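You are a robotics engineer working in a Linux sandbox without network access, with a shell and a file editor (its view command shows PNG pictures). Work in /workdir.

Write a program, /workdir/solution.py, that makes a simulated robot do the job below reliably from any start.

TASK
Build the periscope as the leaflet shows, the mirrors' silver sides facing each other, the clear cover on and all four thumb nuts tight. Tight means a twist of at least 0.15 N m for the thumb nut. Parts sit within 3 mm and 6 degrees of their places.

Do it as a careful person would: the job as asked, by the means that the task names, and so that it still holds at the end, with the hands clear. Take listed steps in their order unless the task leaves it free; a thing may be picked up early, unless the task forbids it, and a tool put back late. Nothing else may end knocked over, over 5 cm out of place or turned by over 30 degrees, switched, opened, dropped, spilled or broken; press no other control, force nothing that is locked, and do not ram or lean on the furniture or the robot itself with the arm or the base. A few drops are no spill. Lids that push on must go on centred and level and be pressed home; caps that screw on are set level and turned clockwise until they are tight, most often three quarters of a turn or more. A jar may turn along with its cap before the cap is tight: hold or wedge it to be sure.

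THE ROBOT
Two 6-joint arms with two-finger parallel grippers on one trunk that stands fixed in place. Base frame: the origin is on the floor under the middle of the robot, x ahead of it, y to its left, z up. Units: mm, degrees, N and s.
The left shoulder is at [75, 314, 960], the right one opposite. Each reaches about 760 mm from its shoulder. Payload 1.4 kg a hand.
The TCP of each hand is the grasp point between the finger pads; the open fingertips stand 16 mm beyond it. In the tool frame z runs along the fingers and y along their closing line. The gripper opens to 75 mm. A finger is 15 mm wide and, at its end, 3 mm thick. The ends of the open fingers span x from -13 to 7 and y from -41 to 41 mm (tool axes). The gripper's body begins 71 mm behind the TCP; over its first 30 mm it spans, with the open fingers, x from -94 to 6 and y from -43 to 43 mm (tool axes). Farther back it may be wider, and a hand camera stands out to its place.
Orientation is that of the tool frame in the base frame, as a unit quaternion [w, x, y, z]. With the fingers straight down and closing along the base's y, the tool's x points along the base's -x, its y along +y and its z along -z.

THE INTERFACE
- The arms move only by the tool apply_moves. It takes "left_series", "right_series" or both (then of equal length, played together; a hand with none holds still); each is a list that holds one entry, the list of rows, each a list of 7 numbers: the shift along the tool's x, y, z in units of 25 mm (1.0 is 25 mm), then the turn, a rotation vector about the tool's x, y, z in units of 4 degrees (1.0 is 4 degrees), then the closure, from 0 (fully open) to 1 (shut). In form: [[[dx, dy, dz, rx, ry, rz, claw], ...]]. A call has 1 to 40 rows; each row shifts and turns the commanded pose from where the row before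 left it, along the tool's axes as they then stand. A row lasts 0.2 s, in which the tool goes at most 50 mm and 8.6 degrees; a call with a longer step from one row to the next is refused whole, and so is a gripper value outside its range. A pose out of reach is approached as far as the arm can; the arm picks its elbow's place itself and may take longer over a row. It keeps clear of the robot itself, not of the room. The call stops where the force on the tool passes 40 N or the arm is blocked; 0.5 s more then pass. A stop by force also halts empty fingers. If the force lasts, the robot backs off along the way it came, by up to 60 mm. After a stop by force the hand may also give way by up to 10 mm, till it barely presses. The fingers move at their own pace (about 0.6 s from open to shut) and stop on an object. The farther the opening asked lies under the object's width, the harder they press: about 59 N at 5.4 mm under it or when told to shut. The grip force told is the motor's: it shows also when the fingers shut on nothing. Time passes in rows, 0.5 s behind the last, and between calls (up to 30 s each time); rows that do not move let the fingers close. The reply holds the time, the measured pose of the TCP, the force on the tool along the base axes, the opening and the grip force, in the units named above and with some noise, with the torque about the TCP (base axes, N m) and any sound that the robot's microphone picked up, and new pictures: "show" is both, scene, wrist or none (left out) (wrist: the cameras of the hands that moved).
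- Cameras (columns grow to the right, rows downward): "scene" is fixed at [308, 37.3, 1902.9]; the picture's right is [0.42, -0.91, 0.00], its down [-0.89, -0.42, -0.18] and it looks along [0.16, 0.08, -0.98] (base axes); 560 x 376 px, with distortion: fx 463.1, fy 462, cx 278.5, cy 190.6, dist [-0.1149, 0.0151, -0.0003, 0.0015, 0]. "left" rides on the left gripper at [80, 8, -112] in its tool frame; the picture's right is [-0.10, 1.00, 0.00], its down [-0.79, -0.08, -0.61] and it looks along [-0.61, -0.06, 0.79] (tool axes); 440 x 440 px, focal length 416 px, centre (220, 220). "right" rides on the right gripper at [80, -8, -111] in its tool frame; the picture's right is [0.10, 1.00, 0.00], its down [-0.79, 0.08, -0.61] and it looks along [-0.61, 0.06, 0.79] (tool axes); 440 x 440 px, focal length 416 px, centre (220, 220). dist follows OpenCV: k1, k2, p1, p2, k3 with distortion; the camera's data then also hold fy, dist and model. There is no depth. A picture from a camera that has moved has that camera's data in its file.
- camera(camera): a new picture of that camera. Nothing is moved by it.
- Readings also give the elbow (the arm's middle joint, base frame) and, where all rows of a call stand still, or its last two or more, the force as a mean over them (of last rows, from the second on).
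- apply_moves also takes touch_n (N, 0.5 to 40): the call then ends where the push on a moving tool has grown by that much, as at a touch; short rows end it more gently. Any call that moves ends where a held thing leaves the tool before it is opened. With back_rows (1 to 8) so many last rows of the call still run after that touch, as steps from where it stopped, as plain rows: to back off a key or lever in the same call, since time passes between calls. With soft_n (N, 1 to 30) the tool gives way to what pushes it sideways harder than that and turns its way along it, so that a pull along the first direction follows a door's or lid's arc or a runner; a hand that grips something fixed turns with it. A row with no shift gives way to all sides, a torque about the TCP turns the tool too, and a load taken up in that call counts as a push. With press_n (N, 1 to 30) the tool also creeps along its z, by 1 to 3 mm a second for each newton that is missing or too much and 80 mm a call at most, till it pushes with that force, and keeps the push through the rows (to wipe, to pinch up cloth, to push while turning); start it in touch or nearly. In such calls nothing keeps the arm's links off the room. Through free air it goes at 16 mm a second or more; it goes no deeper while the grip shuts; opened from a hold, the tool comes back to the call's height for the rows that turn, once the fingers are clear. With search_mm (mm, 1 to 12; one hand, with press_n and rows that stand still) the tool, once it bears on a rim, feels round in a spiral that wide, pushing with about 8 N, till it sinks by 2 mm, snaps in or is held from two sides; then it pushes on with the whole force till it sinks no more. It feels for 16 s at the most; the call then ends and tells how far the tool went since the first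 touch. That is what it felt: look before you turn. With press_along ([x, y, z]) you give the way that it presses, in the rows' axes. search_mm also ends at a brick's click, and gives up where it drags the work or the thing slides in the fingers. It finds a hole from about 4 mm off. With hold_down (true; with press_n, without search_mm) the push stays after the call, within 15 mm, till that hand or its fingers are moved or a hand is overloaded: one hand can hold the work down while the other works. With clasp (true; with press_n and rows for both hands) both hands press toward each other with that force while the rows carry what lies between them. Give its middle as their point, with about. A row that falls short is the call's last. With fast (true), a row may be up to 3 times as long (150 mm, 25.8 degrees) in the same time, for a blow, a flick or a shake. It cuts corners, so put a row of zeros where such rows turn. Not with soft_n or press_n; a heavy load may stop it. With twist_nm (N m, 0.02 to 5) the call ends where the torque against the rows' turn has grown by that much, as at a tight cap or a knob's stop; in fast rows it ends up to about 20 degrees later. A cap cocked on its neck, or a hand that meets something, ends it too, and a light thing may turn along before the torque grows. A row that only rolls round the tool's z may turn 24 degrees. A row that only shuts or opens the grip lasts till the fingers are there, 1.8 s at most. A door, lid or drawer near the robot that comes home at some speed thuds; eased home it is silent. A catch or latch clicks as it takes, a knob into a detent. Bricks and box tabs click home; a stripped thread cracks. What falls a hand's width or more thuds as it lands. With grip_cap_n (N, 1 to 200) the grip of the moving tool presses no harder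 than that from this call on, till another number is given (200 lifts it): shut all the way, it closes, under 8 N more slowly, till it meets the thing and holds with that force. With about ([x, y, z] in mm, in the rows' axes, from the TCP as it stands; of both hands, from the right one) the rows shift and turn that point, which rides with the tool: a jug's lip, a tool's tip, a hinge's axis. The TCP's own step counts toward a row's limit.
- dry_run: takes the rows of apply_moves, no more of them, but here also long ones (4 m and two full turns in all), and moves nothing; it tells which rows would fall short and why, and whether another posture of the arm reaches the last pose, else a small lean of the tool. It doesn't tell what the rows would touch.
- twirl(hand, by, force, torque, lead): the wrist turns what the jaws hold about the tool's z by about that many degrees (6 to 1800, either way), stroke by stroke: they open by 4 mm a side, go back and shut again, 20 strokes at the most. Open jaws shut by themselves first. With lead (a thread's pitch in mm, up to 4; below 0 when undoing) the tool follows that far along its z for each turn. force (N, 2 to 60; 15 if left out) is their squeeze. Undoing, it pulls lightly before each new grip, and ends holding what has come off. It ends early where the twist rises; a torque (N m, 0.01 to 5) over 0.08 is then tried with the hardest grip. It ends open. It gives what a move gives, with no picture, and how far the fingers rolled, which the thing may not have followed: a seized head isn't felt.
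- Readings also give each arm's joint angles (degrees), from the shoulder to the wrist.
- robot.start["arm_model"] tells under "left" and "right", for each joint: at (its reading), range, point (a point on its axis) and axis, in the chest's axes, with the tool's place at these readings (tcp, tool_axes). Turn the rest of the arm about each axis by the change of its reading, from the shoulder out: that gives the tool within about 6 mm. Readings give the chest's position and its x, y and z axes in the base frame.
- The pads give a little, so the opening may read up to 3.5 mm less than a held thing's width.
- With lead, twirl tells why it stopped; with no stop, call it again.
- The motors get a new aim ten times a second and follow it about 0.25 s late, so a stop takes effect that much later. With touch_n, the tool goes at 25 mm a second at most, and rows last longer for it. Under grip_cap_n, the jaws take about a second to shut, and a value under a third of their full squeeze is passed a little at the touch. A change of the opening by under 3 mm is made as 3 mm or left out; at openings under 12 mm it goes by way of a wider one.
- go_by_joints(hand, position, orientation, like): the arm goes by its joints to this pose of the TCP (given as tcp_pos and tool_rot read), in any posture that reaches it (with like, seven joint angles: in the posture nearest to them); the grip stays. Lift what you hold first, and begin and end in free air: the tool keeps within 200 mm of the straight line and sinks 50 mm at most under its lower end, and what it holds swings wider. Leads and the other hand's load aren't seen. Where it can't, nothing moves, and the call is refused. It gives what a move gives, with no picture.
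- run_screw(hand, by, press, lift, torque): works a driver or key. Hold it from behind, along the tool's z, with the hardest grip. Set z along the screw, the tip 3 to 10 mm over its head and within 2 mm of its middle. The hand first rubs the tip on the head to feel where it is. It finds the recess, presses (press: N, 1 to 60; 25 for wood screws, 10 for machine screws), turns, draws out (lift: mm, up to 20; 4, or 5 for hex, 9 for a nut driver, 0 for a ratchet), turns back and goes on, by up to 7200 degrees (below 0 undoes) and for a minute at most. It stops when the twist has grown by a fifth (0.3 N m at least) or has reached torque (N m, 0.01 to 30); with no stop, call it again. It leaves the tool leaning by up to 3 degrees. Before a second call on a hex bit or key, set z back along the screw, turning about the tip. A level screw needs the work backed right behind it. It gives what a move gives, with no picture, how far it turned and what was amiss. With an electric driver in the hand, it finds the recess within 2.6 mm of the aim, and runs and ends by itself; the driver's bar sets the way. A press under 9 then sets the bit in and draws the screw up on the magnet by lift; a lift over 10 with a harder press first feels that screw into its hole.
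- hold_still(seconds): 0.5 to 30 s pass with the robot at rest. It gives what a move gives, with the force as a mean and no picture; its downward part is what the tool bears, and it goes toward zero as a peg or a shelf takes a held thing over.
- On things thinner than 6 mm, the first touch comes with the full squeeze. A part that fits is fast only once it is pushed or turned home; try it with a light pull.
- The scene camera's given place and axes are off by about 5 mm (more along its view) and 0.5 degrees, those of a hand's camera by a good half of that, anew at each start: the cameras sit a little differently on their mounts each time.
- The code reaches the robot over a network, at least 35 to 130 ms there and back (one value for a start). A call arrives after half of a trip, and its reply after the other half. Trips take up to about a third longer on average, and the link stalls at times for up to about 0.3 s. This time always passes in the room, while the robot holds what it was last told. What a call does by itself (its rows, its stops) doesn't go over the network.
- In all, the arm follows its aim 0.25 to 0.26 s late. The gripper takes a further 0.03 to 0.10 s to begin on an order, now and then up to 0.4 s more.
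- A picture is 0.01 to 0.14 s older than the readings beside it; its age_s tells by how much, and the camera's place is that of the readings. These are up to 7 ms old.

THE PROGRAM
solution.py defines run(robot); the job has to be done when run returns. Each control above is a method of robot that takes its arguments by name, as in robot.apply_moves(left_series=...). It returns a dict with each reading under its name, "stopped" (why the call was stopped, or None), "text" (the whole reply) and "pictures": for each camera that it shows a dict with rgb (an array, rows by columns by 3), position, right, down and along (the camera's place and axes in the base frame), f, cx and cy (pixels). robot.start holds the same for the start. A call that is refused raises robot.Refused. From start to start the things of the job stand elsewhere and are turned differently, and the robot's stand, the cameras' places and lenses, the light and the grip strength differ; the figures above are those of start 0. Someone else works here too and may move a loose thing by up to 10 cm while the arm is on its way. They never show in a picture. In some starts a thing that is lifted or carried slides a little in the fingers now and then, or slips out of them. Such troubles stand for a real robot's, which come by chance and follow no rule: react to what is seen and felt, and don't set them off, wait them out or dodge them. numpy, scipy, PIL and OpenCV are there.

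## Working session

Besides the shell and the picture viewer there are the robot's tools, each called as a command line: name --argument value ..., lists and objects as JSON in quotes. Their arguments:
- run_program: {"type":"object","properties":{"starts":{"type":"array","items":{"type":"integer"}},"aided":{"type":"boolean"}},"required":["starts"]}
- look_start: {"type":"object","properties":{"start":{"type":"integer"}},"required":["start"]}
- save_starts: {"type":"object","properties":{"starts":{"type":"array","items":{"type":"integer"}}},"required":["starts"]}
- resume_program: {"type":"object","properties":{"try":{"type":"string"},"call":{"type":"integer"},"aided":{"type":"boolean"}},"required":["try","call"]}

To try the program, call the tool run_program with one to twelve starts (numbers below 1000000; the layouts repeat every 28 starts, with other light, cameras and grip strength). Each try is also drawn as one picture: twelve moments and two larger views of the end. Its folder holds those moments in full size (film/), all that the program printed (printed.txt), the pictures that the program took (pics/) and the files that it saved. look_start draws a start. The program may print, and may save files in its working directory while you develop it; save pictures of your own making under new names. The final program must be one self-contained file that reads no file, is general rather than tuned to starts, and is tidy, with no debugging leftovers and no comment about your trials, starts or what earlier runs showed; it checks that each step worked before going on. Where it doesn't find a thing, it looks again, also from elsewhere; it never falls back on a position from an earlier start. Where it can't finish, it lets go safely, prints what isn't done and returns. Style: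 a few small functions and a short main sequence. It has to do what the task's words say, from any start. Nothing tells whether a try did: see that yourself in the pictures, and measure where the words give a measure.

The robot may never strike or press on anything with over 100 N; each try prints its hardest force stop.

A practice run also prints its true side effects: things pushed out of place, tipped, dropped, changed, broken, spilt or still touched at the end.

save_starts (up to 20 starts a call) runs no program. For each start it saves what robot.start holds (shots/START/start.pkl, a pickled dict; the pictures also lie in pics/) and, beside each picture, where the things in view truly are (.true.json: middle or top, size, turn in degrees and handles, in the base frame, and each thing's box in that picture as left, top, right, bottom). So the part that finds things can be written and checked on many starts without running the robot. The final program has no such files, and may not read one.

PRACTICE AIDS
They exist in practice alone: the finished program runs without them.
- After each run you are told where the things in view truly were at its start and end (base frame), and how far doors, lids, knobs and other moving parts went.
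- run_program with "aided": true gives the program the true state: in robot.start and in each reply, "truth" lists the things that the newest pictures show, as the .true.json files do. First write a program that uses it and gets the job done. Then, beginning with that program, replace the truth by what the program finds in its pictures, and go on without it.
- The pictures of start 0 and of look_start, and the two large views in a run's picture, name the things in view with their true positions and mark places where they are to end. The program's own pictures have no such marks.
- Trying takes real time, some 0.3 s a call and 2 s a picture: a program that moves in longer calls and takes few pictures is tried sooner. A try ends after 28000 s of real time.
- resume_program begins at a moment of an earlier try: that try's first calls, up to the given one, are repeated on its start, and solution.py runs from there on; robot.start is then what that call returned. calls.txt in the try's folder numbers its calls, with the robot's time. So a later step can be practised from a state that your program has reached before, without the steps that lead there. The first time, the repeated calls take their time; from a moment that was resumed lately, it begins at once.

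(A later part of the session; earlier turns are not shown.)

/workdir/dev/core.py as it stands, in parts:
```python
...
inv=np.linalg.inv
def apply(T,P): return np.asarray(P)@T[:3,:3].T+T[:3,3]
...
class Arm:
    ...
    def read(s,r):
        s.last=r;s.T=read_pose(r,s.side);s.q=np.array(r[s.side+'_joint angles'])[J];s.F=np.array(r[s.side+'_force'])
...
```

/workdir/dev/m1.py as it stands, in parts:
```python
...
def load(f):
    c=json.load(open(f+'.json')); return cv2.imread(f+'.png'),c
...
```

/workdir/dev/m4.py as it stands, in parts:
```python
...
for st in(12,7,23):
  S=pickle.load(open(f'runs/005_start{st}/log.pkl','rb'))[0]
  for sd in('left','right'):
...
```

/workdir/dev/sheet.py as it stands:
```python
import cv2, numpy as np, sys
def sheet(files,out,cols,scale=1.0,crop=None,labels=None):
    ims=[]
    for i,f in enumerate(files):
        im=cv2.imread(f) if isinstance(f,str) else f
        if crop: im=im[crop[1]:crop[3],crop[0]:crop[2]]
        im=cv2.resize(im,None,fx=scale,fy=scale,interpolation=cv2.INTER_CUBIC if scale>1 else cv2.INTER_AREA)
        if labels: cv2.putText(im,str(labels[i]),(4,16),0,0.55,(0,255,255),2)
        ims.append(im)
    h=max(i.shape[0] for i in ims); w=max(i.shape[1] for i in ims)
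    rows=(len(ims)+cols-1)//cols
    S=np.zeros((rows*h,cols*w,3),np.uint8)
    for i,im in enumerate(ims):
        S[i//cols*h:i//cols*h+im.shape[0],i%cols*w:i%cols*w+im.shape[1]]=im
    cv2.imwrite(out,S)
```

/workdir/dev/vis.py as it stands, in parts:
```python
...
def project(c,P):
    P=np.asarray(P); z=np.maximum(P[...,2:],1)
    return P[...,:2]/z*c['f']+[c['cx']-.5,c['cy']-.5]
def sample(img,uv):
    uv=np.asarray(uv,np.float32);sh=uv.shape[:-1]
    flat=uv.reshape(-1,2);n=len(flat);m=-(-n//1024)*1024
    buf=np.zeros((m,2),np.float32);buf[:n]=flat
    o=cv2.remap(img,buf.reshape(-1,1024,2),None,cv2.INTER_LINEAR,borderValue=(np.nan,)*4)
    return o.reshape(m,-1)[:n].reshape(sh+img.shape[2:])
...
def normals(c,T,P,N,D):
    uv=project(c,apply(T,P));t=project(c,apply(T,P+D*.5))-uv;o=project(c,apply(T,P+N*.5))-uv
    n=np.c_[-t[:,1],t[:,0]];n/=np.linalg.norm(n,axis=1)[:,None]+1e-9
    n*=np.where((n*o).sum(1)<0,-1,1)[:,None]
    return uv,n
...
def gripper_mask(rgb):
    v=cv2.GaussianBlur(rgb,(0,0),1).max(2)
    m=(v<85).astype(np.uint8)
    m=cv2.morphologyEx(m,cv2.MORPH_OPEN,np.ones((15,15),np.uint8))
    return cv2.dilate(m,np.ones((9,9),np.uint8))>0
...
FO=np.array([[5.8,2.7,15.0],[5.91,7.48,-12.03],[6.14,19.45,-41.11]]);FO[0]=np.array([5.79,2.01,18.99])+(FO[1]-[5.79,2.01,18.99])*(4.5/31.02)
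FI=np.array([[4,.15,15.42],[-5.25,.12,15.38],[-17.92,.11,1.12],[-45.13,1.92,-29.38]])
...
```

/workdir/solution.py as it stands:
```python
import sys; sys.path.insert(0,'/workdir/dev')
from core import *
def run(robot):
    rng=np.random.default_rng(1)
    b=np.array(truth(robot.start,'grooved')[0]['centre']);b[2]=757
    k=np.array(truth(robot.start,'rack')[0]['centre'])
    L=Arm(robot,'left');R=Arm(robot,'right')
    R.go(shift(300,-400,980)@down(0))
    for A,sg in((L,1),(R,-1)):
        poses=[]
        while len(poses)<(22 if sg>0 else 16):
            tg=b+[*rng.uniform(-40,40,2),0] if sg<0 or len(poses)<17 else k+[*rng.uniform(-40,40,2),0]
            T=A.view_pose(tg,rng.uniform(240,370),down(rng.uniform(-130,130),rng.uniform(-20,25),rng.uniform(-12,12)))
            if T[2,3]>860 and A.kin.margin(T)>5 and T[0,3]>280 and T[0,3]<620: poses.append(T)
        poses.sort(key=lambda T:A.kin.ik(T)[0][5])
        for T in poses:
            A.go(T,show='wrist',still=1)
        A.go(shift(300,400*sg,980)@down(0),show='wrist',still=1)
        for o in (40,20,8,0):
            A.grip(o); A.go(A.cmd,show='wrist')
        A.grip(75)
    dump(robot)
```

```bash
cd /workdir
cat > dev/m7.py <<'E'
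import sys;sys.path.insert(0,'dev')
from vis import *
from sheet import sheet
F=pickle.load(open('dev/fits2.pkl','rb'))
ims=[];obs=[]
for st,r,B,T in F:
    c=r['pictures'][r['side']];cam=inv(T)[:3,3];m=gripper_mask(c['rgb'])
    for sx in(1,-1):
      for sy in(1,-1):
        p=np.array([119*sx,48*sy,0.]);uv=project(c,apply(T,[p,p+[0,0,66]]))
        if uv.min()<15 or uv.max()>425 or m[int(uv[0,1]),int(uv[0,0])] or m[int(uv[1,1]),int(uv[1,0])]: continue
        d=p-cam;el=np.degrees(np.arctan2(-d[2],np.hypot(*d[:2])))
        if np.linalg.norm(d)>330 or el>62: continue
        side=np.cross(d,[0,0,1]);side/=np.linalg.norm(side)
        u,z=np.meshgrid(np.arange(-8,8.01,.125),np.arange(76,-8,-.125))
        im=sample(c['rgb'].astype(np.float32),project(c,apply(T,p+u[...,None]*side+z[...,None]*[0,0,1])))
        g=np.abs(np.diff(np.nan_to_num(im),axis=1)).sum(2)
        prof=g[90:520].mean(0);k=np.argmax([prof[i]+prof[i+48] for i in range(20,60)])+20
        obs.append((side[0]*sx,side[1]*sy,(k+24.5)*.125-8))
        ims.append((np.linalg.norm(d),np.uint8(np.nan_to_num(im))[:,:,::-1].copy()))
o=np.array(obs);x=np.linalg.lstsq(o[:,:2],o[:,2],rcond=None)[0];print(len(o),x+[119,48],np.std(o[:,:2]@x-o[:,2]))
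ims=[i[1] for i in sorted(ims,key=lambda x:x[0])[:12]]
for im in ims:
    for z in(0,50,60,66): cv2.line(im,(0,(76-z)*8),(20,(76-z)*8),(0,0,255))
    for u in(40,88): cv2.line(im,(u,0),(u,25),(0,0,255))
sheet(ims,'v/a.png',12)
E
python3 dev/m7.py
```

```text
56 [119.01  49.08] 0.12253245979795153
```

View /workdir/v/a.png

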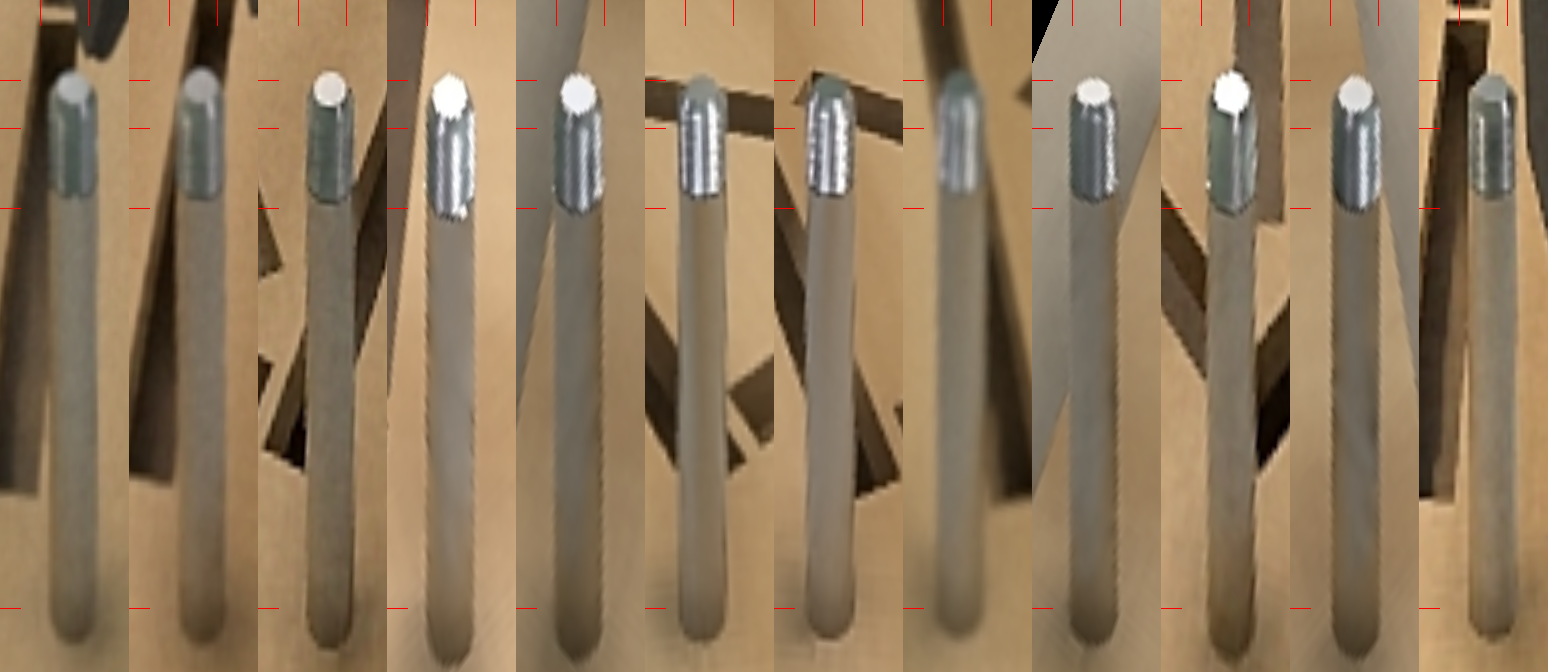

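```bash
cd /workdir; mkdir -p src
cat > src/a_base.py <<'E'
"""Builds the periscope: walls, panes, mirrors, cover, thumb nuts.

Lengths are in mm and angles in degrees; poses are 4 x 4 matrices.  The hand cameras do all the
seeing.  Every picture of the board or the rack also refines the arms' joint offsets.
"""
from itertools import product

import cv2
import numpy as np
from numpy.linalg import inv, norm
from scipy.spatial.transform import Rotation

TABLE, TRAY_TOP = 740.0, 757.0
THICK, HEIGHT, SUNK = 8.0, 58.0, 10.0
LENGTH = {"end wall": 63.0, "long wall": 137.0, "pane": 75.0, "mirror": 70.0}
GROOVES = [(kind, s * x, s * y, angle) for kind, x, y, angle in (
    ("end wall", 104, 0, 90), ("long wall", -39.5, 39, 0), ("pane", 70.5, 39, 0),
    ("mirror", 66, 0, 45)) for s in (1, -1)]
SLOTS = [("long wall", 104, 0, 90), ("long wall", 52, 0, 90)] + [
    (kind, x, y, 90) for kind, x in (("end wall", 0), ("pane", -52), ("mirror", -104))
    for y in (52, -52)]
STUDS, STUD_TOP = list(product((119, -119), (49, -49))), 65.5
# Outline of a finger in the tool frame, with y counted from its pad.
FINGER_BACK = np.array([[5.8, 2.8, 14.5], [5.91, 7.48, -12.03], [6.14, 19.45, -41.11]])
FINGER_PAD = np.array([[4, .15, 15.42], [-5.25, .12, 15.38], [-17.92, .11, 1.12],
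                       [-45.13, 1.92, -29.38]])
TIP = 15.5
UP = np.array([0.0, 0.0, 1.0])


class Failed(Exception):
    """A step did not work."""


# ---------------------------------------------------------------- geometry

def pose(position=(0, 0, 0), rotation=np.eye(3)):
    T = np.eye(4)
    T[:3, :3], T[:3, 3] = rotation, position
    return T


def shift(x=0.0, y=0.0, z=0.0):
    return pose((x, y, z))


def turn(x=0.0, y=0.0, z=0.0):
    return pose(rotation=cv2.Rodrigues(np.radians([x, y, z]))[0])


def twist(T):
    return np.r_[T[:3, 3], Rotation.from_matrix(T[:3, :3]).as_rotvec(degrees=True)]


def untwist(v):
    return shift(*v[:3]) @ turn(*v[3:])


def gap(A, B):
    """Shift and turn from pose A to pose B, along the base axes."""
    return np.r_[B[:3, 3] - A[:3, 3], twist(B @ inv(A))[3:]]


def nudged(T, v):
    return pose(T[:3, 3] + v[:3], (turn(*v[3:]) @ T)[:3, :3])


def apply(T, points):
    return np.asarray(points, float) @ T[:3, :3].T + T[:3, 3]


def unit(v):
    return v / (norm(v, axis=-1, keepdims=True) + 1e-12)


def wrap(angle, period=360):
    return (angle + period / 2) % period - period / 2


def bearing(v):
    return np.degrees(np.arctan2(v[1], v[0]))


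def facing(azimuth, lean=0.0):
    """Fingers down, the camera looking toward azimuth; lean swings the fingertips that way."""
    return turn(z=azimuth) @ turn(y=180 - lean)


def raised(T, by):
    return shift(z=by) @ T


def corners(half):
    return np.array(list(product((1, -1), repeat=3))) * half


# ---------------------------------------------------------------- the arms

class Arm:
    """One arm.  Poses are true poses: the readings corrected by the joint offsets."""

    JOINTS = [0, 1, 3, 4, 5, 6]
    SAG = np.array([0, .05, .3, .4, 1, 0])

    def __init__(self, robot, side):
        self.robot, self.side = robot, side
        model = robot.start["arm_model"][side]
        chest = np.array(robot.start["chest position"]) * UP
        self.axes = unit(np.array(model["axis"])[self.JOINTS])
        self.points = np.array(model["point"])[self.JOINTS] + chest
        self.zero = np.array(model["at"])[self.JOINTS]
        self.limits = np.array(model["range"])[self.JOINTS]
        self.limits[2, 0] = 17.5
        axes = Rotation.from_matrix(np.transpose(model["tool_axes"])).as_matrix()
        self.tool = pose(model["tcp"] + chest, axes)
        self.offsets, self.claw = np.zeros(6), 0.0
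        self.take(robot.start)
        self.command = self.reading
        camera = robot.start["pictures"][side]
        axes = Rotation.from_matrix(np.c_[camera["right"], camera["down"], camera["along"]])
        self.mount = inv(self.reading) @ pose(camera["position"], axes.as_matrix())

    def chain(self, q):
        """The tool's pose and each joint's axis and place."""
        T, axes, points = np.eye(4), [], []
        for axis, point, angle in zip(self.axes, self.points, q - self.zero):
            axes.append(T[:3, :3] @ axis)
            points.append(apply(T, point))
            step = turn(*(axis * angle))
            step[:3, 3] = point - step[:3, :3] @ point
            T = T @ step
        return T @ self.tool, np.array(axes), np.array(points)

    def solve(self, T, q=None):
        """Joint angles for a pose, and by how much they miss it."""
        if q is None:
            out = bearing(T[:3, 3] - 166 * T[:3, 2] - self.points[0])
            roll = wrap(bearing(np.cross(T[:3, 2], T[:3, 1])) - out)
            q = np.array([out * self.axes[0, 2], 35, 75, 55, 90, roll * self.axes[5, 2]])
        for _ in range(25):
            now, axes, points = self.chain(q)
            miss = gap(now, T)
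            if abs(miss).max() < 0.005:
                break
            J = np.r_[np.radians(np.cross(axes, now[:3, 3] - points)).T, axes.T]
            step = np.linalg.solve(J.T @ J + 1e-3 * np.eye(6), J.T @ miss)
            q = q + step * min(1, 20 / abs(step).max())
        return q, abs(miss).max()

    def sag(self, q):
        T, axes, at = self.chain(q)
        loads = [(apply(T, [-20, 0, -110]), 1), (at[3], .5), ((at[2] + at[3]) / 2, .8),
                 (at[2], .8), ((at[1] + at[2]) / 2, 1)]
        levers = [sum((p - at[j]) * kg for p, kg in loads[:n])
                  for j, n in enumerate((5, 5, 3, 1, 1, 1))]
        return self.SAG * (axes * np.cross(levers, -0.0098 * UP)).sum(1)

    def joints_for(self, T):
        """The joint readings at which the tool truly has pose T, and the miss."""
        q, miss = self.solve(T)
        return q - self.offsets - self.sag(q - self.offsets), miss

    def room(self, *poses):
        """Degrees that the tightest joint has to spare at these poses; below 0 is out of reach."""
        spare = []
        for T in poses:
            q, miss = self.joints_for(T)
            ends = np.minimum(q - self.limits[:, 0], self.limits[:, 1] - q)
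            spare.append(ends.min() if miss < 0.1 else -10 - miss)
        return min(spare)

    @property
    def pose(self):
        return self.chain(self.bent + self.offsets)[0]

    def take(self, reply):
        """Keeps the readings of a reply."""
        self.reply = reply
        w, x, y, z = reply[self.side + "_tool_rot"]
        self.reading = pose(reply[self.side + "_tcp_pos"],
                            Rotation.from_quat([x, y, z, w]).as_matrix())
        joints = np.array(reply[self.side + "_joint angles"])[self.JOINTS]
        self.q = self.solve(self.reading, joints)[0]
        self.bent = self.q + self.sag(self.q)
        self.opening = reply[self.side + "_opening"]
        self.force = np.array(reply[self.side + "_force"])
        return reply

    def play(self, path, still=0, **options):
        """Commands the tool through a list of poses in the readings' terms."""
        rows, last = [], self.command
        for T in list(path) + [path[-1]] * still:
            rows.append([*map(float, twist(inv(last) @ T) / np.repeat([25, 4], 3)), self.claw])
            last = T
        for first in range(0, len(rows), 40):
            series = {self.side + "_series": [rows[first:first + 40]]}
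            reply = self.take(self.robot.apply_moves(**series, **options))
            self.command = last
            if reply["stopped"] or "out of reach" in reply["text"]:
                self.command = self.reading
                break
        return reply

    def line(self, start, end, step):
        way = gap(start, end)
        count = int(max(norm(way[:3]) / step, norm(way[3:]) / 7)) + 1
        return [nudged(start, way * (k + 1) / count) for k in range(count)]

    def reading_for(self, T):
        return self.chain(self.joints_for(T)[0])[0]

    def move(self, *poses, step=25, **options):
        """Goes along straight lines."""
        path = [self.command]
        for T in poses:
            path += self.line(path[-1], self.reading_for(T), step)
        return self.play(path[1:], **options)

    def travel(self, T, **options):
        """Goes through free air, turning the way that the joints allow."""
        start, end = self.solve(self.command, self.q)[0], self.joints_for(T)[0]
        path = [self.command]
        for share in np.linspace(0, 1, int(abs(end - start).max() / 6) + 2)[1:]:
            point = self.chain(start + (end - start) * share)[0]
            point[2, 3] = max(point[2, 3], min(self.command[2, 3], T[2, 3]) - 10)
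            path += self.line(path[-1], point, 40)
        reply = self.play(path[1:], **options)
        if reply["stopped"]:
            raise Failed(f"the {self.side} arm was stopped on its way")
        slack = gap(self.reading, self.command)
        if norm(slack[:3]) > 6 or norm(slack[3:]) > 2:
            self.command = self.reading
            self.move(T, **options)

    def settle(self, T, within=0.3, tries=7):
        """Works the joints' friction out until the tool stands at T."""
        goal = self.reading_for(T)
        for _ in range(tries):
            miss = gap(self.reading, goal)
            if norm(miss[:2]) < within and abs(miss[2]) < 1 and norm(miss[3:]) < within:
                break
            self.play(self.line(self.command, nudged(self.command, miss * 0.8), 25))

    def grip(self, opening, force=200):
        self.claw = float(np.clip(1 - opening / 75, 0, 1))
        self.play([self.command], still=1, grip_cap_n=force)
        return self.opening

    def aimed(self, target, distance, orientation):
        """The pose from which the camera sees target between the fingertips."""
        camera = orientation @ self.mount
        sight = unit(apply(orientation, [0, 0, TIP]) - camera[:3, 3])
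        return shift(*(target - camera[:3, 3] - sight * distance)) @ orientation

    def look(self):
        self.take(self.robot.hold_still(seconds=0.5))
        return View(self, self.robot.camera(camera=self.side)["pictures"][self.side])
E
cat > src/b_see.py <<'E'


# ---------------------------------------------------------------- pictures

def sample(image, pixels):
    """Values of an image at any array of pixel positions; NaN outside it."""
    flat = np.asarray(pixels, np.float32).reshape(-1, 2)
    padded = np.pad(flat, ((0, -len(flat) % 1024 + 1024), (0, 0))).reshape(-1, 1024, 2)
    values = cv2.remap(image, padded, None, cv2.INTER_LINEAR, borderValue=(np.nan,) * 4)
    return values.reshape(-1, *image.shape[2:])[:len(flat)].reshape(
        pixels.shape[:-1] + image.shape[2:])


def traits(rgb):
    """How much each colour looks like each kind of thing; a step of 1 is a clear difference."""
    r, g, b = np.moveaxis(rgb, -1, 0)
    total = r + g + b + 30
    light = np.log(total) / 0.25
    return np.stack([-light, light, (r - b) / total / 0.05, (r + g - 2 * b) / total / 0.15,
                     (g - r) / total / 0.08, (b - r) / total / 0.05, (r - g) / total / 0.1,
                     (b - r) / total / 0.03], -1)


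TRAIT = {name: k for k, name in enumerate(
    ("dark", "light", "wood", "end wall", "long wall", "pane", "mirror", "steel"))}


class View:
    """A hand camera's picture, with the arm's state at that moment."""

    def __init__(self, arm, picture):
        self.arm, self.bent, self.opening = arm, arm.bent, arm.opening
        self.rgb = picture["rgb"].astype(np.float32)
        self.f, self.centre = picture["f"], np.array([picture["cx"], picture["cy"]]) - 0.5
        self.clear = self.rgb.copy()
        self.clear[self.hand_mask()] = np.nan

    @property
    def camera(self):
        return self.arm.chain(self.bent + self.arm.offsets)[0] @ self.arm.mount

    def pixels(self, T, points):
        """Where points lie in the picture, T being their frame as the camera sees it."""
        seen = apply(T, points)
        return seen[..., :2] / np.maximum(seen[..., 2:], 1) * self.f + self.centre

    def ground(self, pixel, z):
        """The point at height z that a pixel shows."""
        camera = self.camera
        ray = camera[:3, :3] @ np.r_[(pixel - self.centre) / self.f, 1]
        return camera[:3, 3] + ray * (z - camera[2, 3]) / min(ray[2], -0.05)

    def hand_mask(self):
        mask = np.zeros(self.rgb.shape[:2], np.uint8)
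        pieces = [corners([50, 90, 6]) + [-44, 0, -77]]
        root = [[6, 32, -71], [6, -1, -71], [-85, -1, -71]]
        for side in (1, -1):
            for points in (np.r_[FINGER_BACK[:2], FINGER_PAD, root[1:]],
                           np.r_[FINGER_BACK[1:], FINGER_PAD[2:], root]):
                pieces.append((points + [0, self.opening / 2, 0]) * [1, side, 1])
        for points in pieces:
            outline = self.pixels(inv(self.arm.mount), points).round().astype(np.int32)
            cv2.fillConvexPoly(mask, cv2.convexHull(outline), 1)
        return cv2.dilate(mask, np.ones((5, 5), np.uint8)) > 0

    def from_above(self, image, z, grid, camera):
        """An image of this view redrawn on a level grid at height z."""
        return np.nan_to_num(sample(image, self.pixels(inv(camera), np.dstack(
            [grid, np.full(grid.shape[:2], z)]))))


class Edges:
    """Points along a model's edges: direction, outward side, the trait inside, and precision."""

    def __init__(self):
        self.rows = np.zeros((0, 11))

    def add(self, a, b, outward, trait, blur=1.0, spacing=4.0):
        a, b = np.asarray(a, float), np.asarray(b, float)
        length = norm(b - a)
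        inset = min(2.0, 0.3 * length) / length
        shares = np.linspace(inset, 1 - inset, max(3, int(length / spacing)))
        rest = np.r_[unit(b - a), outward, TRAIT[trait], blur]
        self.rows = np.r_[self.rows, [np.r_[a + (b - a) * s, rest] for s in shares]]

    def add_box(self, T, half, eye, trait, blur=1.0, rounded=0.0, floor=False, spacing=4.0):
        """The outline of a box as it is seen from eye."""
        eye, core = apply(inv(T), eye), np.array(half) - rounded
        for k, i, j in ((0, 1, 2), (1, 2, 0), (2, 0, 1)):
            for si, sj in product((1, -1), repeat=2):
                middle, along = np.zeros(3), np.eye(3)[k] * core[k]
                middle[i], middle[j] = si * core[i], sj * core[j]
                both_or_none = (si * eye[i] > core[i]) == (sj * eye[j] > core[j])
                if both_or_none or (middle[2] < 0 and not floor):
                    continue
                out = unit(np.cross(along, middle - eye))
                out *= np.sign(out @ middle)
                a, b = apply(T, middle + out * rounded + [along, -along])
                self.add(a, b, T[:3, :3] @ out, trait, blur, spacing)

    def hide(self, T, half, eye):
        """Drops the points that lie behind a box."""
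        eye, points = apply(inv(T), eye), apply(inv(T), self.rows[:, :3])
        ways = points - eye + 1e-9
        ends = np.sort([(-np.array(half) - eye) / ways, (half - eye) / ways], axis=0)
        enter, leave = ends[0].max(1), ends[1].min(1)
        outside = (abs(points) > half).any(1)
        self.rows = self.rows[~((enter < leave) & (enter < 1) & (leave > 0) & outside)]

    def drawn(self, view, T):
        """Pixel positions and outward normals."""
        points, along, outward = self.rows[:, :3], self.rows[:, 3:6], self.rows[:, 6:9]
        at = view.pixels(T, points)
        normal = unit((view.pixels(T, points + along) - at)[:, ::-1] * [-1, 1])
        side = ((view.pixels(T, points + outward) - at) * normal).sum(1, keepdims=True)
        return at, normal * np.where(side < 0, -1, 1)

    def own_trait(self, rgb):
        kinds = self.rows[:, 9].astype(int)
        return traits(rgb)[np.arange(len(kinds)), ..., kinds]

    def contrast(self, image, at, normal):
        """How well each point parts inside from outside; at may hold many trials per point."""
        step = normal[:, None] * 2.5
        inside, outside = (self.own_trait(sample(image, at + s)) for s in (-step, step))
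        return np.nan_to_num(np.clip(inside - outside, -0.5, 1.5))

    def seek(self, image, at, normal, reach):
        """The picture's edge across each point, whether there is one, and whether it is in view."""
        steps = np.arange(-reach - 2, reach + 2.01, 0.5)
        line = at[:, None] + normal[:, None] * steps[:, None]
        beside = normal[:, None, ::-1] * [-1, 1]
        rgb = sum(sample(image, line + beside * k) for k in (-1, 0, 1)) / 3
        trait = self.own_trait(rgb)
        fall = np.nan_to_num(trait[:, :-8] - trait[:, 8:])
        slope = np.nan_to_num(norm(rgb[:, 2:] - rgb[:, :-2], axis=2))
        before, peak, after = slope[:, 2:-4], slope[:, 3:-3], slope[:, 4:-2]
        merit = np.sqrt(peak) * np.clip(fall, 0, 2) * (peak >= before) * (peak >= after)
        best = np.arange(len(at)), (merit * np.exp(-0.5 * (steps[4:-4] / reach) ** 2)).argmax(1)
        a, b, c = before[best], peak[best], after[best]
        offset = steps[4:-4][best[1]] + 0.25 * (a - c) / np.minimum(a - 2 * b + c, -1e-6)
        in_view = ~np.isnan(trait[:, len(steps) // 2 + np.array([-4, 4])]).any(1)
        return at + normal * offset[:, None], (fall[best] > 0.6) & (merit[best] > 0), in_view


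def fit(view, edges, frame, mean, spread, reaches, start=None, image=None):
    """Moves the parameters of frame(v) until the edges lie on the picture's.

    Returns them, their covariance, and how many points agree out of how many in view."""
    image = view.clear if image is None else image
    v, prior = np.array(mean if start is None else start, float), inv(spread)
    if not len(edges.rows):
        return v, spread, 0, 0
    points, blur = edges.rows[:, :3], edges.rows[:, 10]
    for reach in reaches:
        at, normal = edges.drawn(view, frame(v))
        found, good, in_view = edges.seek(image, at, normal, reach)

        def misses(v):
            return ((view.pixels(frame(v), points) - found) * normal).sum(1) * good

        J = np.array([misses(v + d) - misses(v) for d in np.eye(len(v)) * 0.01]).T * 100
        miss = misses(v)
        for _ in range(4):
            weight = good / (1 + (miss / (reach / 3)) ** 2) ** 2 / (0.8 * blur) ** 2
            information = J.T @ (J * weight[:, None]) + prior
            step = -np.linalg.solve(information, J.T @ (weight * miss) + prior @ (v - mean))
            v, miss = v + step, miss + J @ step
    return v, inv(information), int((good & in_view & (abs(miss) < 1.3)).sum()), int(in_view.sum())


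def find_mount(view):
    """Measures where the camera sits on the hand, from the outline of the open fingers."""
    edges, given = Edges(), inv(view.arm.mount)
    for side, (line, outward) in product((1, -1), ((FINGER_BACK, 1), (FINGER_PAD, -1))):
        line = (line + [0, view.opening / 2, 0]) * [1, side, 1]
        for a, b in zip(line, line[1:]):
            edges.add(a, b, [0, outward * side, 0], "dark", 0.6, spacing=2)
    trials = np.array(list(product(np.arange(-8, 8.1), repeat=3)))
    at = view.pixels(given, edges.rows[:, None, :3] + (trials @ given[:3, :3]))
    best = trials[edges.contrast(view.rgb, at, edges.drawn(view, given)[1]).sum(0).argmax()]
    v, _, agree, seen = fit(view, edges, lambda v: untwist(v) @ given, np.zeros(6),
                            np.diag(np.repeat([2.5, 0.25], 3) ** 2), (5, 3, 2),
                            np.r_[best, 0, 0, 0], view.rgb)
    return inv(untwist(v) @ given), agree / seen


# ---------------------------------------------------------------- the board and the rack

def part_half(kind):
    return np.array([LENGTH[kind], THICK, HEIGHT]) / 2


class Tray:
    """A slotted plate, the board or the rack.  Its frame lies in the middle of its top."""

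    def __init__(self, name, size, slots, filled, studs=()):
        self.name, self.slots, self.studs = name, slots, studs
        self.half = np.r_[size, TRAY_TOP - TABLE] / 2
        self.filled = [filled] * len(slots)
        self.place, self.seen = None, None

    @property
    def pose(self):
        return self.posed(self.place)

    @staticmethod
    def posed(place):
        return shift(*place[:2], TRAY_TOP) @ turn(z=place[2])

    def seat(self, k):
        """The pose of the part that stands in slot k, in the tray's frame."""
        _, x, y, angle = self.slots[k]
        return shift(x, y, HEIGHT / 2 - SUNK) @ turn(z=angle)

    def solids(self):
        parts = [(self.seat(k), part_half(slot[0]))
                 for k, slot in enumerate(self.slots) if self.filled[k]]
        return parts + [(shift(x, y, STUD_TOP / 2), np.array([3, 3, STUD_TOP / 2]))
                        for x, y in self.studs]

    def edges(self, eye):
        edges = Edges()
        for k, (kind, x, y, angle) in enumerate(self.slots):
            if self.filled[k]:
                half = part_half(kind) - UP * SUNK / 2
                edges.add_box(raised(self.seat(k), SUNK / 2), half, eye, kind, 2.0, rounded=1.0)
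            else:
                rim = shift(x, y) @ turn(z=angle)
                for a, b, out in rectangle(rim, LENGTH[kind] / 2 + 0.6, THICK / 2 + 0.5):
                    edges.add(a, b, out, "dark")
        for a, b, out in rectangle(np.eye(4), *self.half[:2]):
            edges.add(a, b, out, "light" if (eye - a) @ out > 0 else "wood", 2.0, spacing=6)
        for x, y in self.studs:
            foot = np.array([x, y, 0.0])
            across = unit(np.cross(foot - eye, UP))
            for out in (across, -across):
                edges.add(foot + out * 3 + UP * 6, foot + out * 3 + UP * 62, out, "steel")
        for T, half in self.solids():
            edges.hide(T, half + 1.0, eye)
        return edges

    def layers(self):
        """For a search from above: (trait, height, points that should show it)."""
        layers = {}
        for k, (kind, x, y, angle) in enumerate(self.slots):
            line = np.outer(np.arange(3 - LENGTH[kind] / 2, LENGTH[kind] / 2, 4), [1, 0, 0])
            keys = [(kind, 44), (kind, 30)] if self.filled[k] else [("dark", 0)]
            for key in keys:
                layers.setdefault(key, []).extend(apply(self.seat(k), line)[:, :2])
        return [(trait, TRAY_TOP + z, np.array(points)) for (trait, z), points in layers.items()]


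def rectangle(T, half_x, half_y):
    """The four sides of a rectangle: both ends and the outward direction."""
    ring = apply(T, np.array([[1, 1, 0], [-1, 1, 0], [-1, -1, 0], [1, -1, 0]]) * [half_x, half_y, 0])
    return [(a, b, unit(np.cross(b - a, T[:3, 2]))) for a, b in zip(ring, np.roll(ring, -1, 0))]


def likeness(view, trait):
    """An image that is near 1 where the picture shows a kind of thing and 0 elsewhere."""
    values = traits(cv2.GaussianBlur(view.rgb, (0, 0), 0.8))
    if trait == "dark":
        around = traits(cv2.morphologyEx(view.rgb, cv2.MORPH_CLOSE, np.ones((23, 23), np.uint8)))
        image = (np.clip((values - around)[..., TRAIT["dark"]] / 2, 0, 1)
                 * np.clip(around[..., TRAIT["wood"]] - 1, 0, 1))
    elif trait == "pane":
        image = np.zeros(values.shape[:2], np.float32)
    else:
        least = {"end wall": 3.2, "long wall": 0.6, "mirror": 1.7}[trait]
        image = np.clip((values[..., TRAIT[trait]] - least) * 2, 0, 1)
        if trait != "mirror":
            image *= values[..., TRAIT["mirror"]] < 1.4
    return np.where(np.isnan(view.clear[..., 0]), 0, image).astype(np.float32)


def search(view, layers, tips=(0,), cell=4.0):
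    """The likeliest places (x, y, yaw) of a pattern in a view, each with the camera's tip."""
    camera = view.camera
    middle = view.ground(view.centre, TRAY_TOP)[:2]
    grid = np.dstack(np.meshgrid(*[np.arange(-80, 81) * cell] * 2)) + middle
    images = {trait: likeness(view, trait) for trait in {layer[0] for layer in layers}}
    found = []
    for tip in tips:
        plans = [cv2.GaussianBlur(view.from_above(images[trait], z, grid, camera @ turn(x=tip)),
                                  (0, 0), 1.0) for trait, z, _ in layers]
        for yaw in range(-180, 180, 4):
            score = 0
            for plan, (_, _, points) in zip(plans, layers):
                kernel = np.zeros((81, 81), np.float32)
                cells = (points @ turn(z=yaw)[:2, :2].T / cell).round().astype(int) + 40
                np.add.at(kernel, (cells[:, 1], cells[:, 0]), 1)
                score = score + cv2.filter2D(plan, -1, kernel, borderType=cv2.BORDER_CONSTANT)
            best = np.unravel_index(score.argmax(), score.shape)
            found.append((score[best], np.r_[grid[best], yaw], tip))
    return [(place, tip) for _, place, tip in sorted(found, key=lambda f: -f[0])]


class Bench:
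    """Both arms, the board and the rack, estimated together."""

    def __init__(self, robot):
        self.robot = robot
        self.left, self.right = Arm(robot, "left"), Arm(robot, "right")
        self.board = Tray("board", (262, 120), GROOVES, False, STUDS)
        self.rack = Tray("rack", (260, 210), SLOTS, True)
        self.spread = np.diag(np.r_[[1.2, 2, 2, 3.5, 2, 2.5] * 2, [100, 100, 50] * 2] ** 2)

    def span(self, thing):
        return {self.left: np.arange(6), self.right: np.arange(6, 12),
                self.board: np.arange(12, 15), self.rack: np.arange(15, 18)}[thing]

    def loosen(self, tray, by):
        """Allows for the tray having moved by about so many mm."""
        span = self.span(tray)
        self.spread[span, span] += np.square([by, by, by / 2])

    def register(self, view, tray, held=None, guess=None):
        """Fits a tray to a view; returns the number of agreeing points and a way to accept it."""
        arm = view.arm
        span = np.r_[self.span(arm), self.span(tray)]
        place, tip = (tray.place, 0) if guess is None else guess
        spread = np.diag(np.r_[np.zeros(9), np.repeat([0.8, 0.25], 3) ** 2])
        spread[:9, :9] = self.spread[np.ix_(span, span)]
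        if guess is not None:
            spread[6:9, 6:9] += np.diag([100, 100, 50]) ** 2
        mean = np.r_[arm.offsets, place, np.zeros(6)]

        def frame(v):
            tool = arm.chain(view.bent + v[:6])[0] @ untwist(v[9:])
            return inv(tool @ arm.mount) @ tray.posed(v[6:9])

        def model(v):
            tool = inv(arm.mount @ frame(v))
            edges = tray.edges(inv(frame(v))[:3, 3])
            if held is not None:
                edges.hide(tool @ held[0], held[1], inv(frame(v))[:3, 3])
            return edges

        def toward(T, v):
            """The likeliest parameters near v that give the tray pose T in the camera."""
            for _ in range(2):
                J = np.array([twist(inv(frame(v)) @ frame(v + d)) for d in np.eye(15) * .01]).T * 100
                gain = spread @ J.T @ inv(J @ spread @ J.T + 0.01 * np.eye(6))
                v = v + gain @ twist(inv(frame(v)) @ T)
            return v

        v = toward(turn(x=-tip) @ frame(mean), mean) if tip else mean
        edges = model(v)
        at, normal = edges.drawn(view, frame(v))
        trials = np.array(list(product(np.arange(-18, 18.1, 2), repeat=2)))
        score = edges.contrast(view.clear, at[:, None] + trials, normal).sum(0)
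        du, dv = trials[(score * (1 - norm(trials, axis=1) / 100)).argmax()] / view.f
        depth = frame(v)[2, 3]
        v = toward(shift(du * depth, dv * depth) @ frame(v), v)
        v = fit(view, edges, frame, mean, spread, (9, 6) if guess is None else (14, 9, 6), v)[0]
        v, after, agree, seen = fit(view, model(v), frame, mean, spread, (4, 3, 2), v)
        surprise = (v - mean) @ inv(spread) @ (v - mean)

        def accept():
            self.spread[np.ix_(span, span)] = spread[:9, :9]
            gain = self.spread[:, span] @ inv(spread[:9, :9])
            change = gain @ (v - mean)[:9]
            self.spread += gain @ (after - spread)[:9, :9] @ gain.T
            tray.place = place
            for each in (self.left, self.right):
                each.offsets = each.offsets + change[self.span(each)]
            for each in (self.board, self.rack):
                if each.place is not None:
                    each.place = each.place + change[self.span(each)]
            tray.seen = view.camera @ frame(v)

        return agree if agree > max(45, 0.5 * seen) and surprise < 150 else 0, accept

    def measure(self, view, tray, held=None):
        """Finds a tray in a view, first where it was, then anywhere."""
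        results = [self.register(view, tray, held)] if tray.place is not None else []
        if not results or not results[0][0]:
            pitch = self.span(view.arm)[1:4]
            unsure = self.spread[np.ix_(pitch, pitch)].sum() > 2
            guesses = search(view, tray.layers(), (-6, -3, 0, 3, 6) if unsure else (0,))
            if tray is self.board and not any(tray.filled):
                guesses = [guess for guess in guesses if -90 <= guess[0][2] < 90]
            results = [self.register(view, tray, held, guess) for guess in guesses[:6]]
        agree, accept = max(results, key=lambda result: result[0])
        if agree:
            accept()
        return agree > 0
E
cat > dev/build.py <<'E'
import sys,glob
src=''.join(open(f).read() for f in sorted(glob.glob('/workdir/src/*.py')))
open('/workdir/dev/prog.py','w').write(src)
if len(sys.argv)>1:
    src+='\n\n'+open('/workdir/dev/hook.py').read()
    for f in sys.argv[1:]:
        if f!='dev': src+='\n\n'+open(f).read()
open('/workdir/solution.py','w').write(src)
E
cat > dev/t1.py <<'E'
import sys,time,json,pickle;sys.path.insert(0,'/workdir/dev')
import prog;from prog import *
from sheet import sheet
np.set_printoptions(precision=2,suppress=True,linewidth=200)
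class Fake:
    def __init__(s,start): s.start=start
_fit=prog.fit;LAST=[]
def fit2(view,edges,frame,*a,**k):
    o=_fit(view,edges,frame,*a,**k);LAST[:]=[view,edges,frame(o[0]),o[2],o[3]];return o
prog.fit=fit2
def overlay(view,edges,T,txt='',s=1):
    im=np.uint8(np.where(np.isnan(view.clear),view.rgb*.5+[60,0,60],view.rgb))[:,:,::-1]
    im=cv2.resize(im,None,fx=s,fy=s,interpolation=cv2.INTER_CUBIC)
    at,n=edges.drawn(view,T);f,g,iv=edges.seek(view.clear,at,n,2)
    for p,q,ok,i in zip(at,f,g,iv):
        if i: cv2.circle(im,tuple(np.round((p+.5)*s-.5).astype(int)),1,(0,255,0) if ok and norm(p-q)<1.3 else (255,0,0),-1)
    im=im[::-1,::-1].copy();cv2.putText(im,txt,(4,16),0,.5,(0,255,255),1);return im
if __name__=='__main__':
  ims=[]
  for st in(12,7,23):
    L=pickle.load(open(f'runs/005_start{st}/log.pkl','rb'));B=Bench(Fake(L[0]))
    for a in(B.left,B.right):
        a.mount,k=find_mount(View(a,L[0]['pictures'][a.side]));print('mount',k,twist(a.mount))
    for i,r in enumerate(L[1:]):
        if not r['pictures'] or r['cmd'][2,3]==980: continue
        a=getattr(B,r['side']);a.take(r);v=View(a,r['pictures'][a.side])
        for t in(B.board,B.rack):
            if t.place is not None and norm(v.pixels(inv(v.camera),t.pose[:3,3])-220)>170: continue
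            t0=time.time();ok=B.measure(v,t)
            if st==12 or not ok: print(st,i,a.side[0],t.name,ok,LAST[3:],t.place,gap(t.pose,t.seen) if ok else '',round(time.time()-t0,1))
            if st==12 and (t is B.rack or i%8==2): ims.append(overlay(*LAST[:3],f'{i} {t.name} {ok}'))
    print(B.left.offsets,B.right.offsets,B.board.place,B.rack.place)
  sheet(ims[:12],'v/a.png',4)
E
python3 dev/build.py; python3 dev/t1.py
```

```text
mount 0.7372881355932204 [  82.17    4.97 -112.8   -28.52  -31.45   91.78]
mount 0.9661016949152542 [  80.81   -4.57 -112.9   -30.7   -27.77   81.2 ]
12 1 l board False [48, 503] None  1.1
12 1 l rack True [342, 348] [457.88 332.9   -2.96] [-0.04  0.03 -0.03  0.01  0.02  0.  ] 5.6
12 2 l board False [68, 447] None  0.6
12 2 l rack True [326, 334] [458.72 333.05  -0.88] [-0.49 -0.13 -0.1   0.07  0.04 -0.04] 0.1
12 3 l board True [64, 505] [487.51  17.23 -72.79] [-0.19 -1.11  1.48 -0.38  0.06 -0.  ] 0.6
12 4 l rack True [270, 338] [458.96 333.3   -1.09] [ 0.73  0.21  0.14  0.11 -0.18 -0.07] 0.1
12 5 l board True [546, 616] [486.76  18.73 -72.66] [ 0.29 -0.29  1.41 -0.22 -0.02  0.08] 0.1
12 6 l board True [392, 461] [486.78  18.59 -72.65] [-0.18 -1.07  1.91 -0.34 -0.04 -0.  ] 0.1
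12 7 l board True [527, 605] [487.96  18.91 -72.38] [ 0.03 -1.89  1.76 -0.48 -0.02 -0.09] 0.1
12 8 l board True [409, 464] [487.73  19.47 -72.34] [ 1.65  0.08  2.22 -0.23 -0.23  0.23] 0.1
12 9 l board True [466, 511] [489.05  20.05 -72.05] [ 0.12 -1.44  0.21 -0.31  0.14 -0.23] 0.1
12 10 l board True [427, 480] [489.21  20.38 -72.06] [ 1.18 -0.87  1.78 -0.24 -0.27 -0.11] 0.1
12 11 l board True [429, 459] [489.19  21.45 -71.94] [ 1.8  -0.83  2.46 -0.33 -0.31  0.07] 0.1
12 12 l board True [412, 445] [489.58  21.98 -71.86] [ 0.5  -1.48  1.29 -0.24 -0.16 -0.21] 0.1
12 13 l board True [339, 352] [490.77  23.2  -71.6 ] [ 1.81 -0.61  1.74 -0.25 -0.28 -0.07] 0.1
12 14 l board True [397, 417] [491.27  24.02 -71.43] [ 1.4  -1.08  2.17 -0.27 -0.31 -0.1 ] 0.1
12 15 l board True [330, 335] [492.23  24.69 -71.27] [ 1.46  0.29  1.73 -0.09 -0.22  0.03] 0.1
12 16 l rack True [303, 317] [458.19 340.77   0.42] [ 0.8   1.11 -1.01  0.2   0.05 -0.06] 0.1
12 17 l board True [308, 315] [493.94  26.88 -70.87] [ 1.28  0.52  0.54  0.01 -0.13  0.06] 0.1
12 18 l board True [342, 376] [494.52  27.29 -70.77] [ 1.19  0.69  1.27  0.01 -0.19  0.1 ] 0.1
12 19 l board True [360, 369] [495.87  28.55 -70.56] [ 1.27 -0.07  2.54 -0.09 -0.31  0.09] 0.1
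12 20 l rack True [277, 324] [458.69 343.3    0.98] [ 1.78 -0.23  1.82  0.24 -0.14 -0.21] 0.1
12 21 l board True [461, 507] [495.43  28.33 -70.49] [-0.02  0.76  0.49  0.09  0.03  0.1 ] 0.1
12 22 l board True [497, 575] [495.01  27.69 -70.59] [-0.86  0.85  0.37  0.12  0.12  0.12] 0.1
12 33 r board True [515, 559] [480.68  18.72 -69.98] [-0.04  0.06  0.09  0.02  0.02 -0.  ] 1.2
12 34 r board True [484, 515] [484.73  19.81 -71.8 ] [ 0.21  0.06  0.56  0.04 -0.11 -0.01] 0.1
12 34 r rack True [175, 212] [459.65 333.47  -0.41] [ 0.   -0.06 -0.31 -0.03 -0.02 -0.  ] 0.1
12 35 r board True [510, 591] [487.42  17.31 -71.91] [ 2.08 -0.3   1.65  0.26 -0.17 -0.19] 0.1
12 36 r board True [485, 536] [487.42  15.12 -71.94] [ 1.34 -0.26  1.69  0.33 -0.09 -0.25] 0.1
12 37 r board True [442, 504] [488.09  15.98 -72.  ] [ 1.45 -1.    0.61  0.11 -0.09 -0.19] 0.1
12 38 r board True [377, 403] [487.96  15.77 -72.05] [ 0.3   0.72  1.14  0.15 -0.2  -0.05] 0.1
12 39 r board True [422, 461] [487.98  16.1  -72.06] [ 0.34  0.85  0.32  0.06 -0.12  0.16] 0.1
12 40 r board True [393, 418] [488.06  16.25 -72.07] [ 0.94  0.19  1.33  0.05 -0.26  0.06] 0.1
12 41 r board True [413, 467] [488.55  17.36 -72.1 ] [ 1.4  -1.41  1.24 -0.07 -0.26 -0.24] 0.1
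12 42 r board True [315, 325] [488.62  17.55 -72.1 ] [ 0.39  0.43  0.72 -0.03 -0.19  0.03] 0.1
12 43 r board True [436, 480] [488.96  18.17 -72.1 ] [ 1.84 -0.45  1.95  0.06 -0.35 -0.12] 0.1
12 44 r board True [376, 380] [489.2   18.76 -72.08] [ 0.91 -0.46  0.87  0.04 -0.18 -0.06] 0.1
12 45 r board True [510, 567] [489.22  18.74 -72.08] [ 0.57 -0.5   0.85 -0.05 -0.18 -0.04] 0.1
12 46 r board True [478, 530] [489.21  18.66 -72.08] [ 0.5  -1.42  0.2  -0.14 -0.08 -0.02] 0.1
12 47 r board True [495, 574] [489.34  18.81 -72.05] [ 0.47 -1.24  0.88 -0.09 -0.08 -0.04] 0.1
12 48 r board True [401, 433] [489.32  18.79 -72.05] [-1.31 -0.7  -0.38 -0.05  0.16 -0.19] 0.1
[ 0.06 -0.27 -1.49 -2.15 -0.47  2.97] [-0.17 -0.27 -1.37 -1.64  1.84  0.93] [489.32  18.79 -72.05] [459.56 334.28  -0.28]
mount 0.6916666666666667 [  82.44    8.46 -113.11  -28.49  -31.26   91.83]
mount 0.9576271186440678 [  80.76   -9.27 -111.78  -30.54  -27.71   81.15]
7 1 l rack False [0, 0] None  1.4
7 2 l rack False [14, 275] None  1.5
7 3 l rack False [9, 255] None  1.4
7 4 l rack False [18, 272] None  1.4
7 5 l rack False [4, 245] None  1.4
[-0.38 -0.16 -1.08  1.52  1.22 -0.19] [ 0.36 -0.06 -1.56  0.51 -0.31  0.33] [499.56  15.8  -83.08] [442.25 293.62   0.45]
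mount 0.9322033898305084 [  81.25    5.7  -112.25  -28.59  -31.73   91.95]
mount 0.9745762711864406 [  80.42   -4.74 -113.14  -30.92  -28.01   81.06]
23 1 l board False [135, 547] None  1.1
[ 2.49 -1.18 -0.57 -3.88  1.19 -1.57] [-2.83  0.47 -1.84  3.08 -1.48 -3.29] [499.08  33.12 -77.57] [514.68 321.85  -2.42]
```

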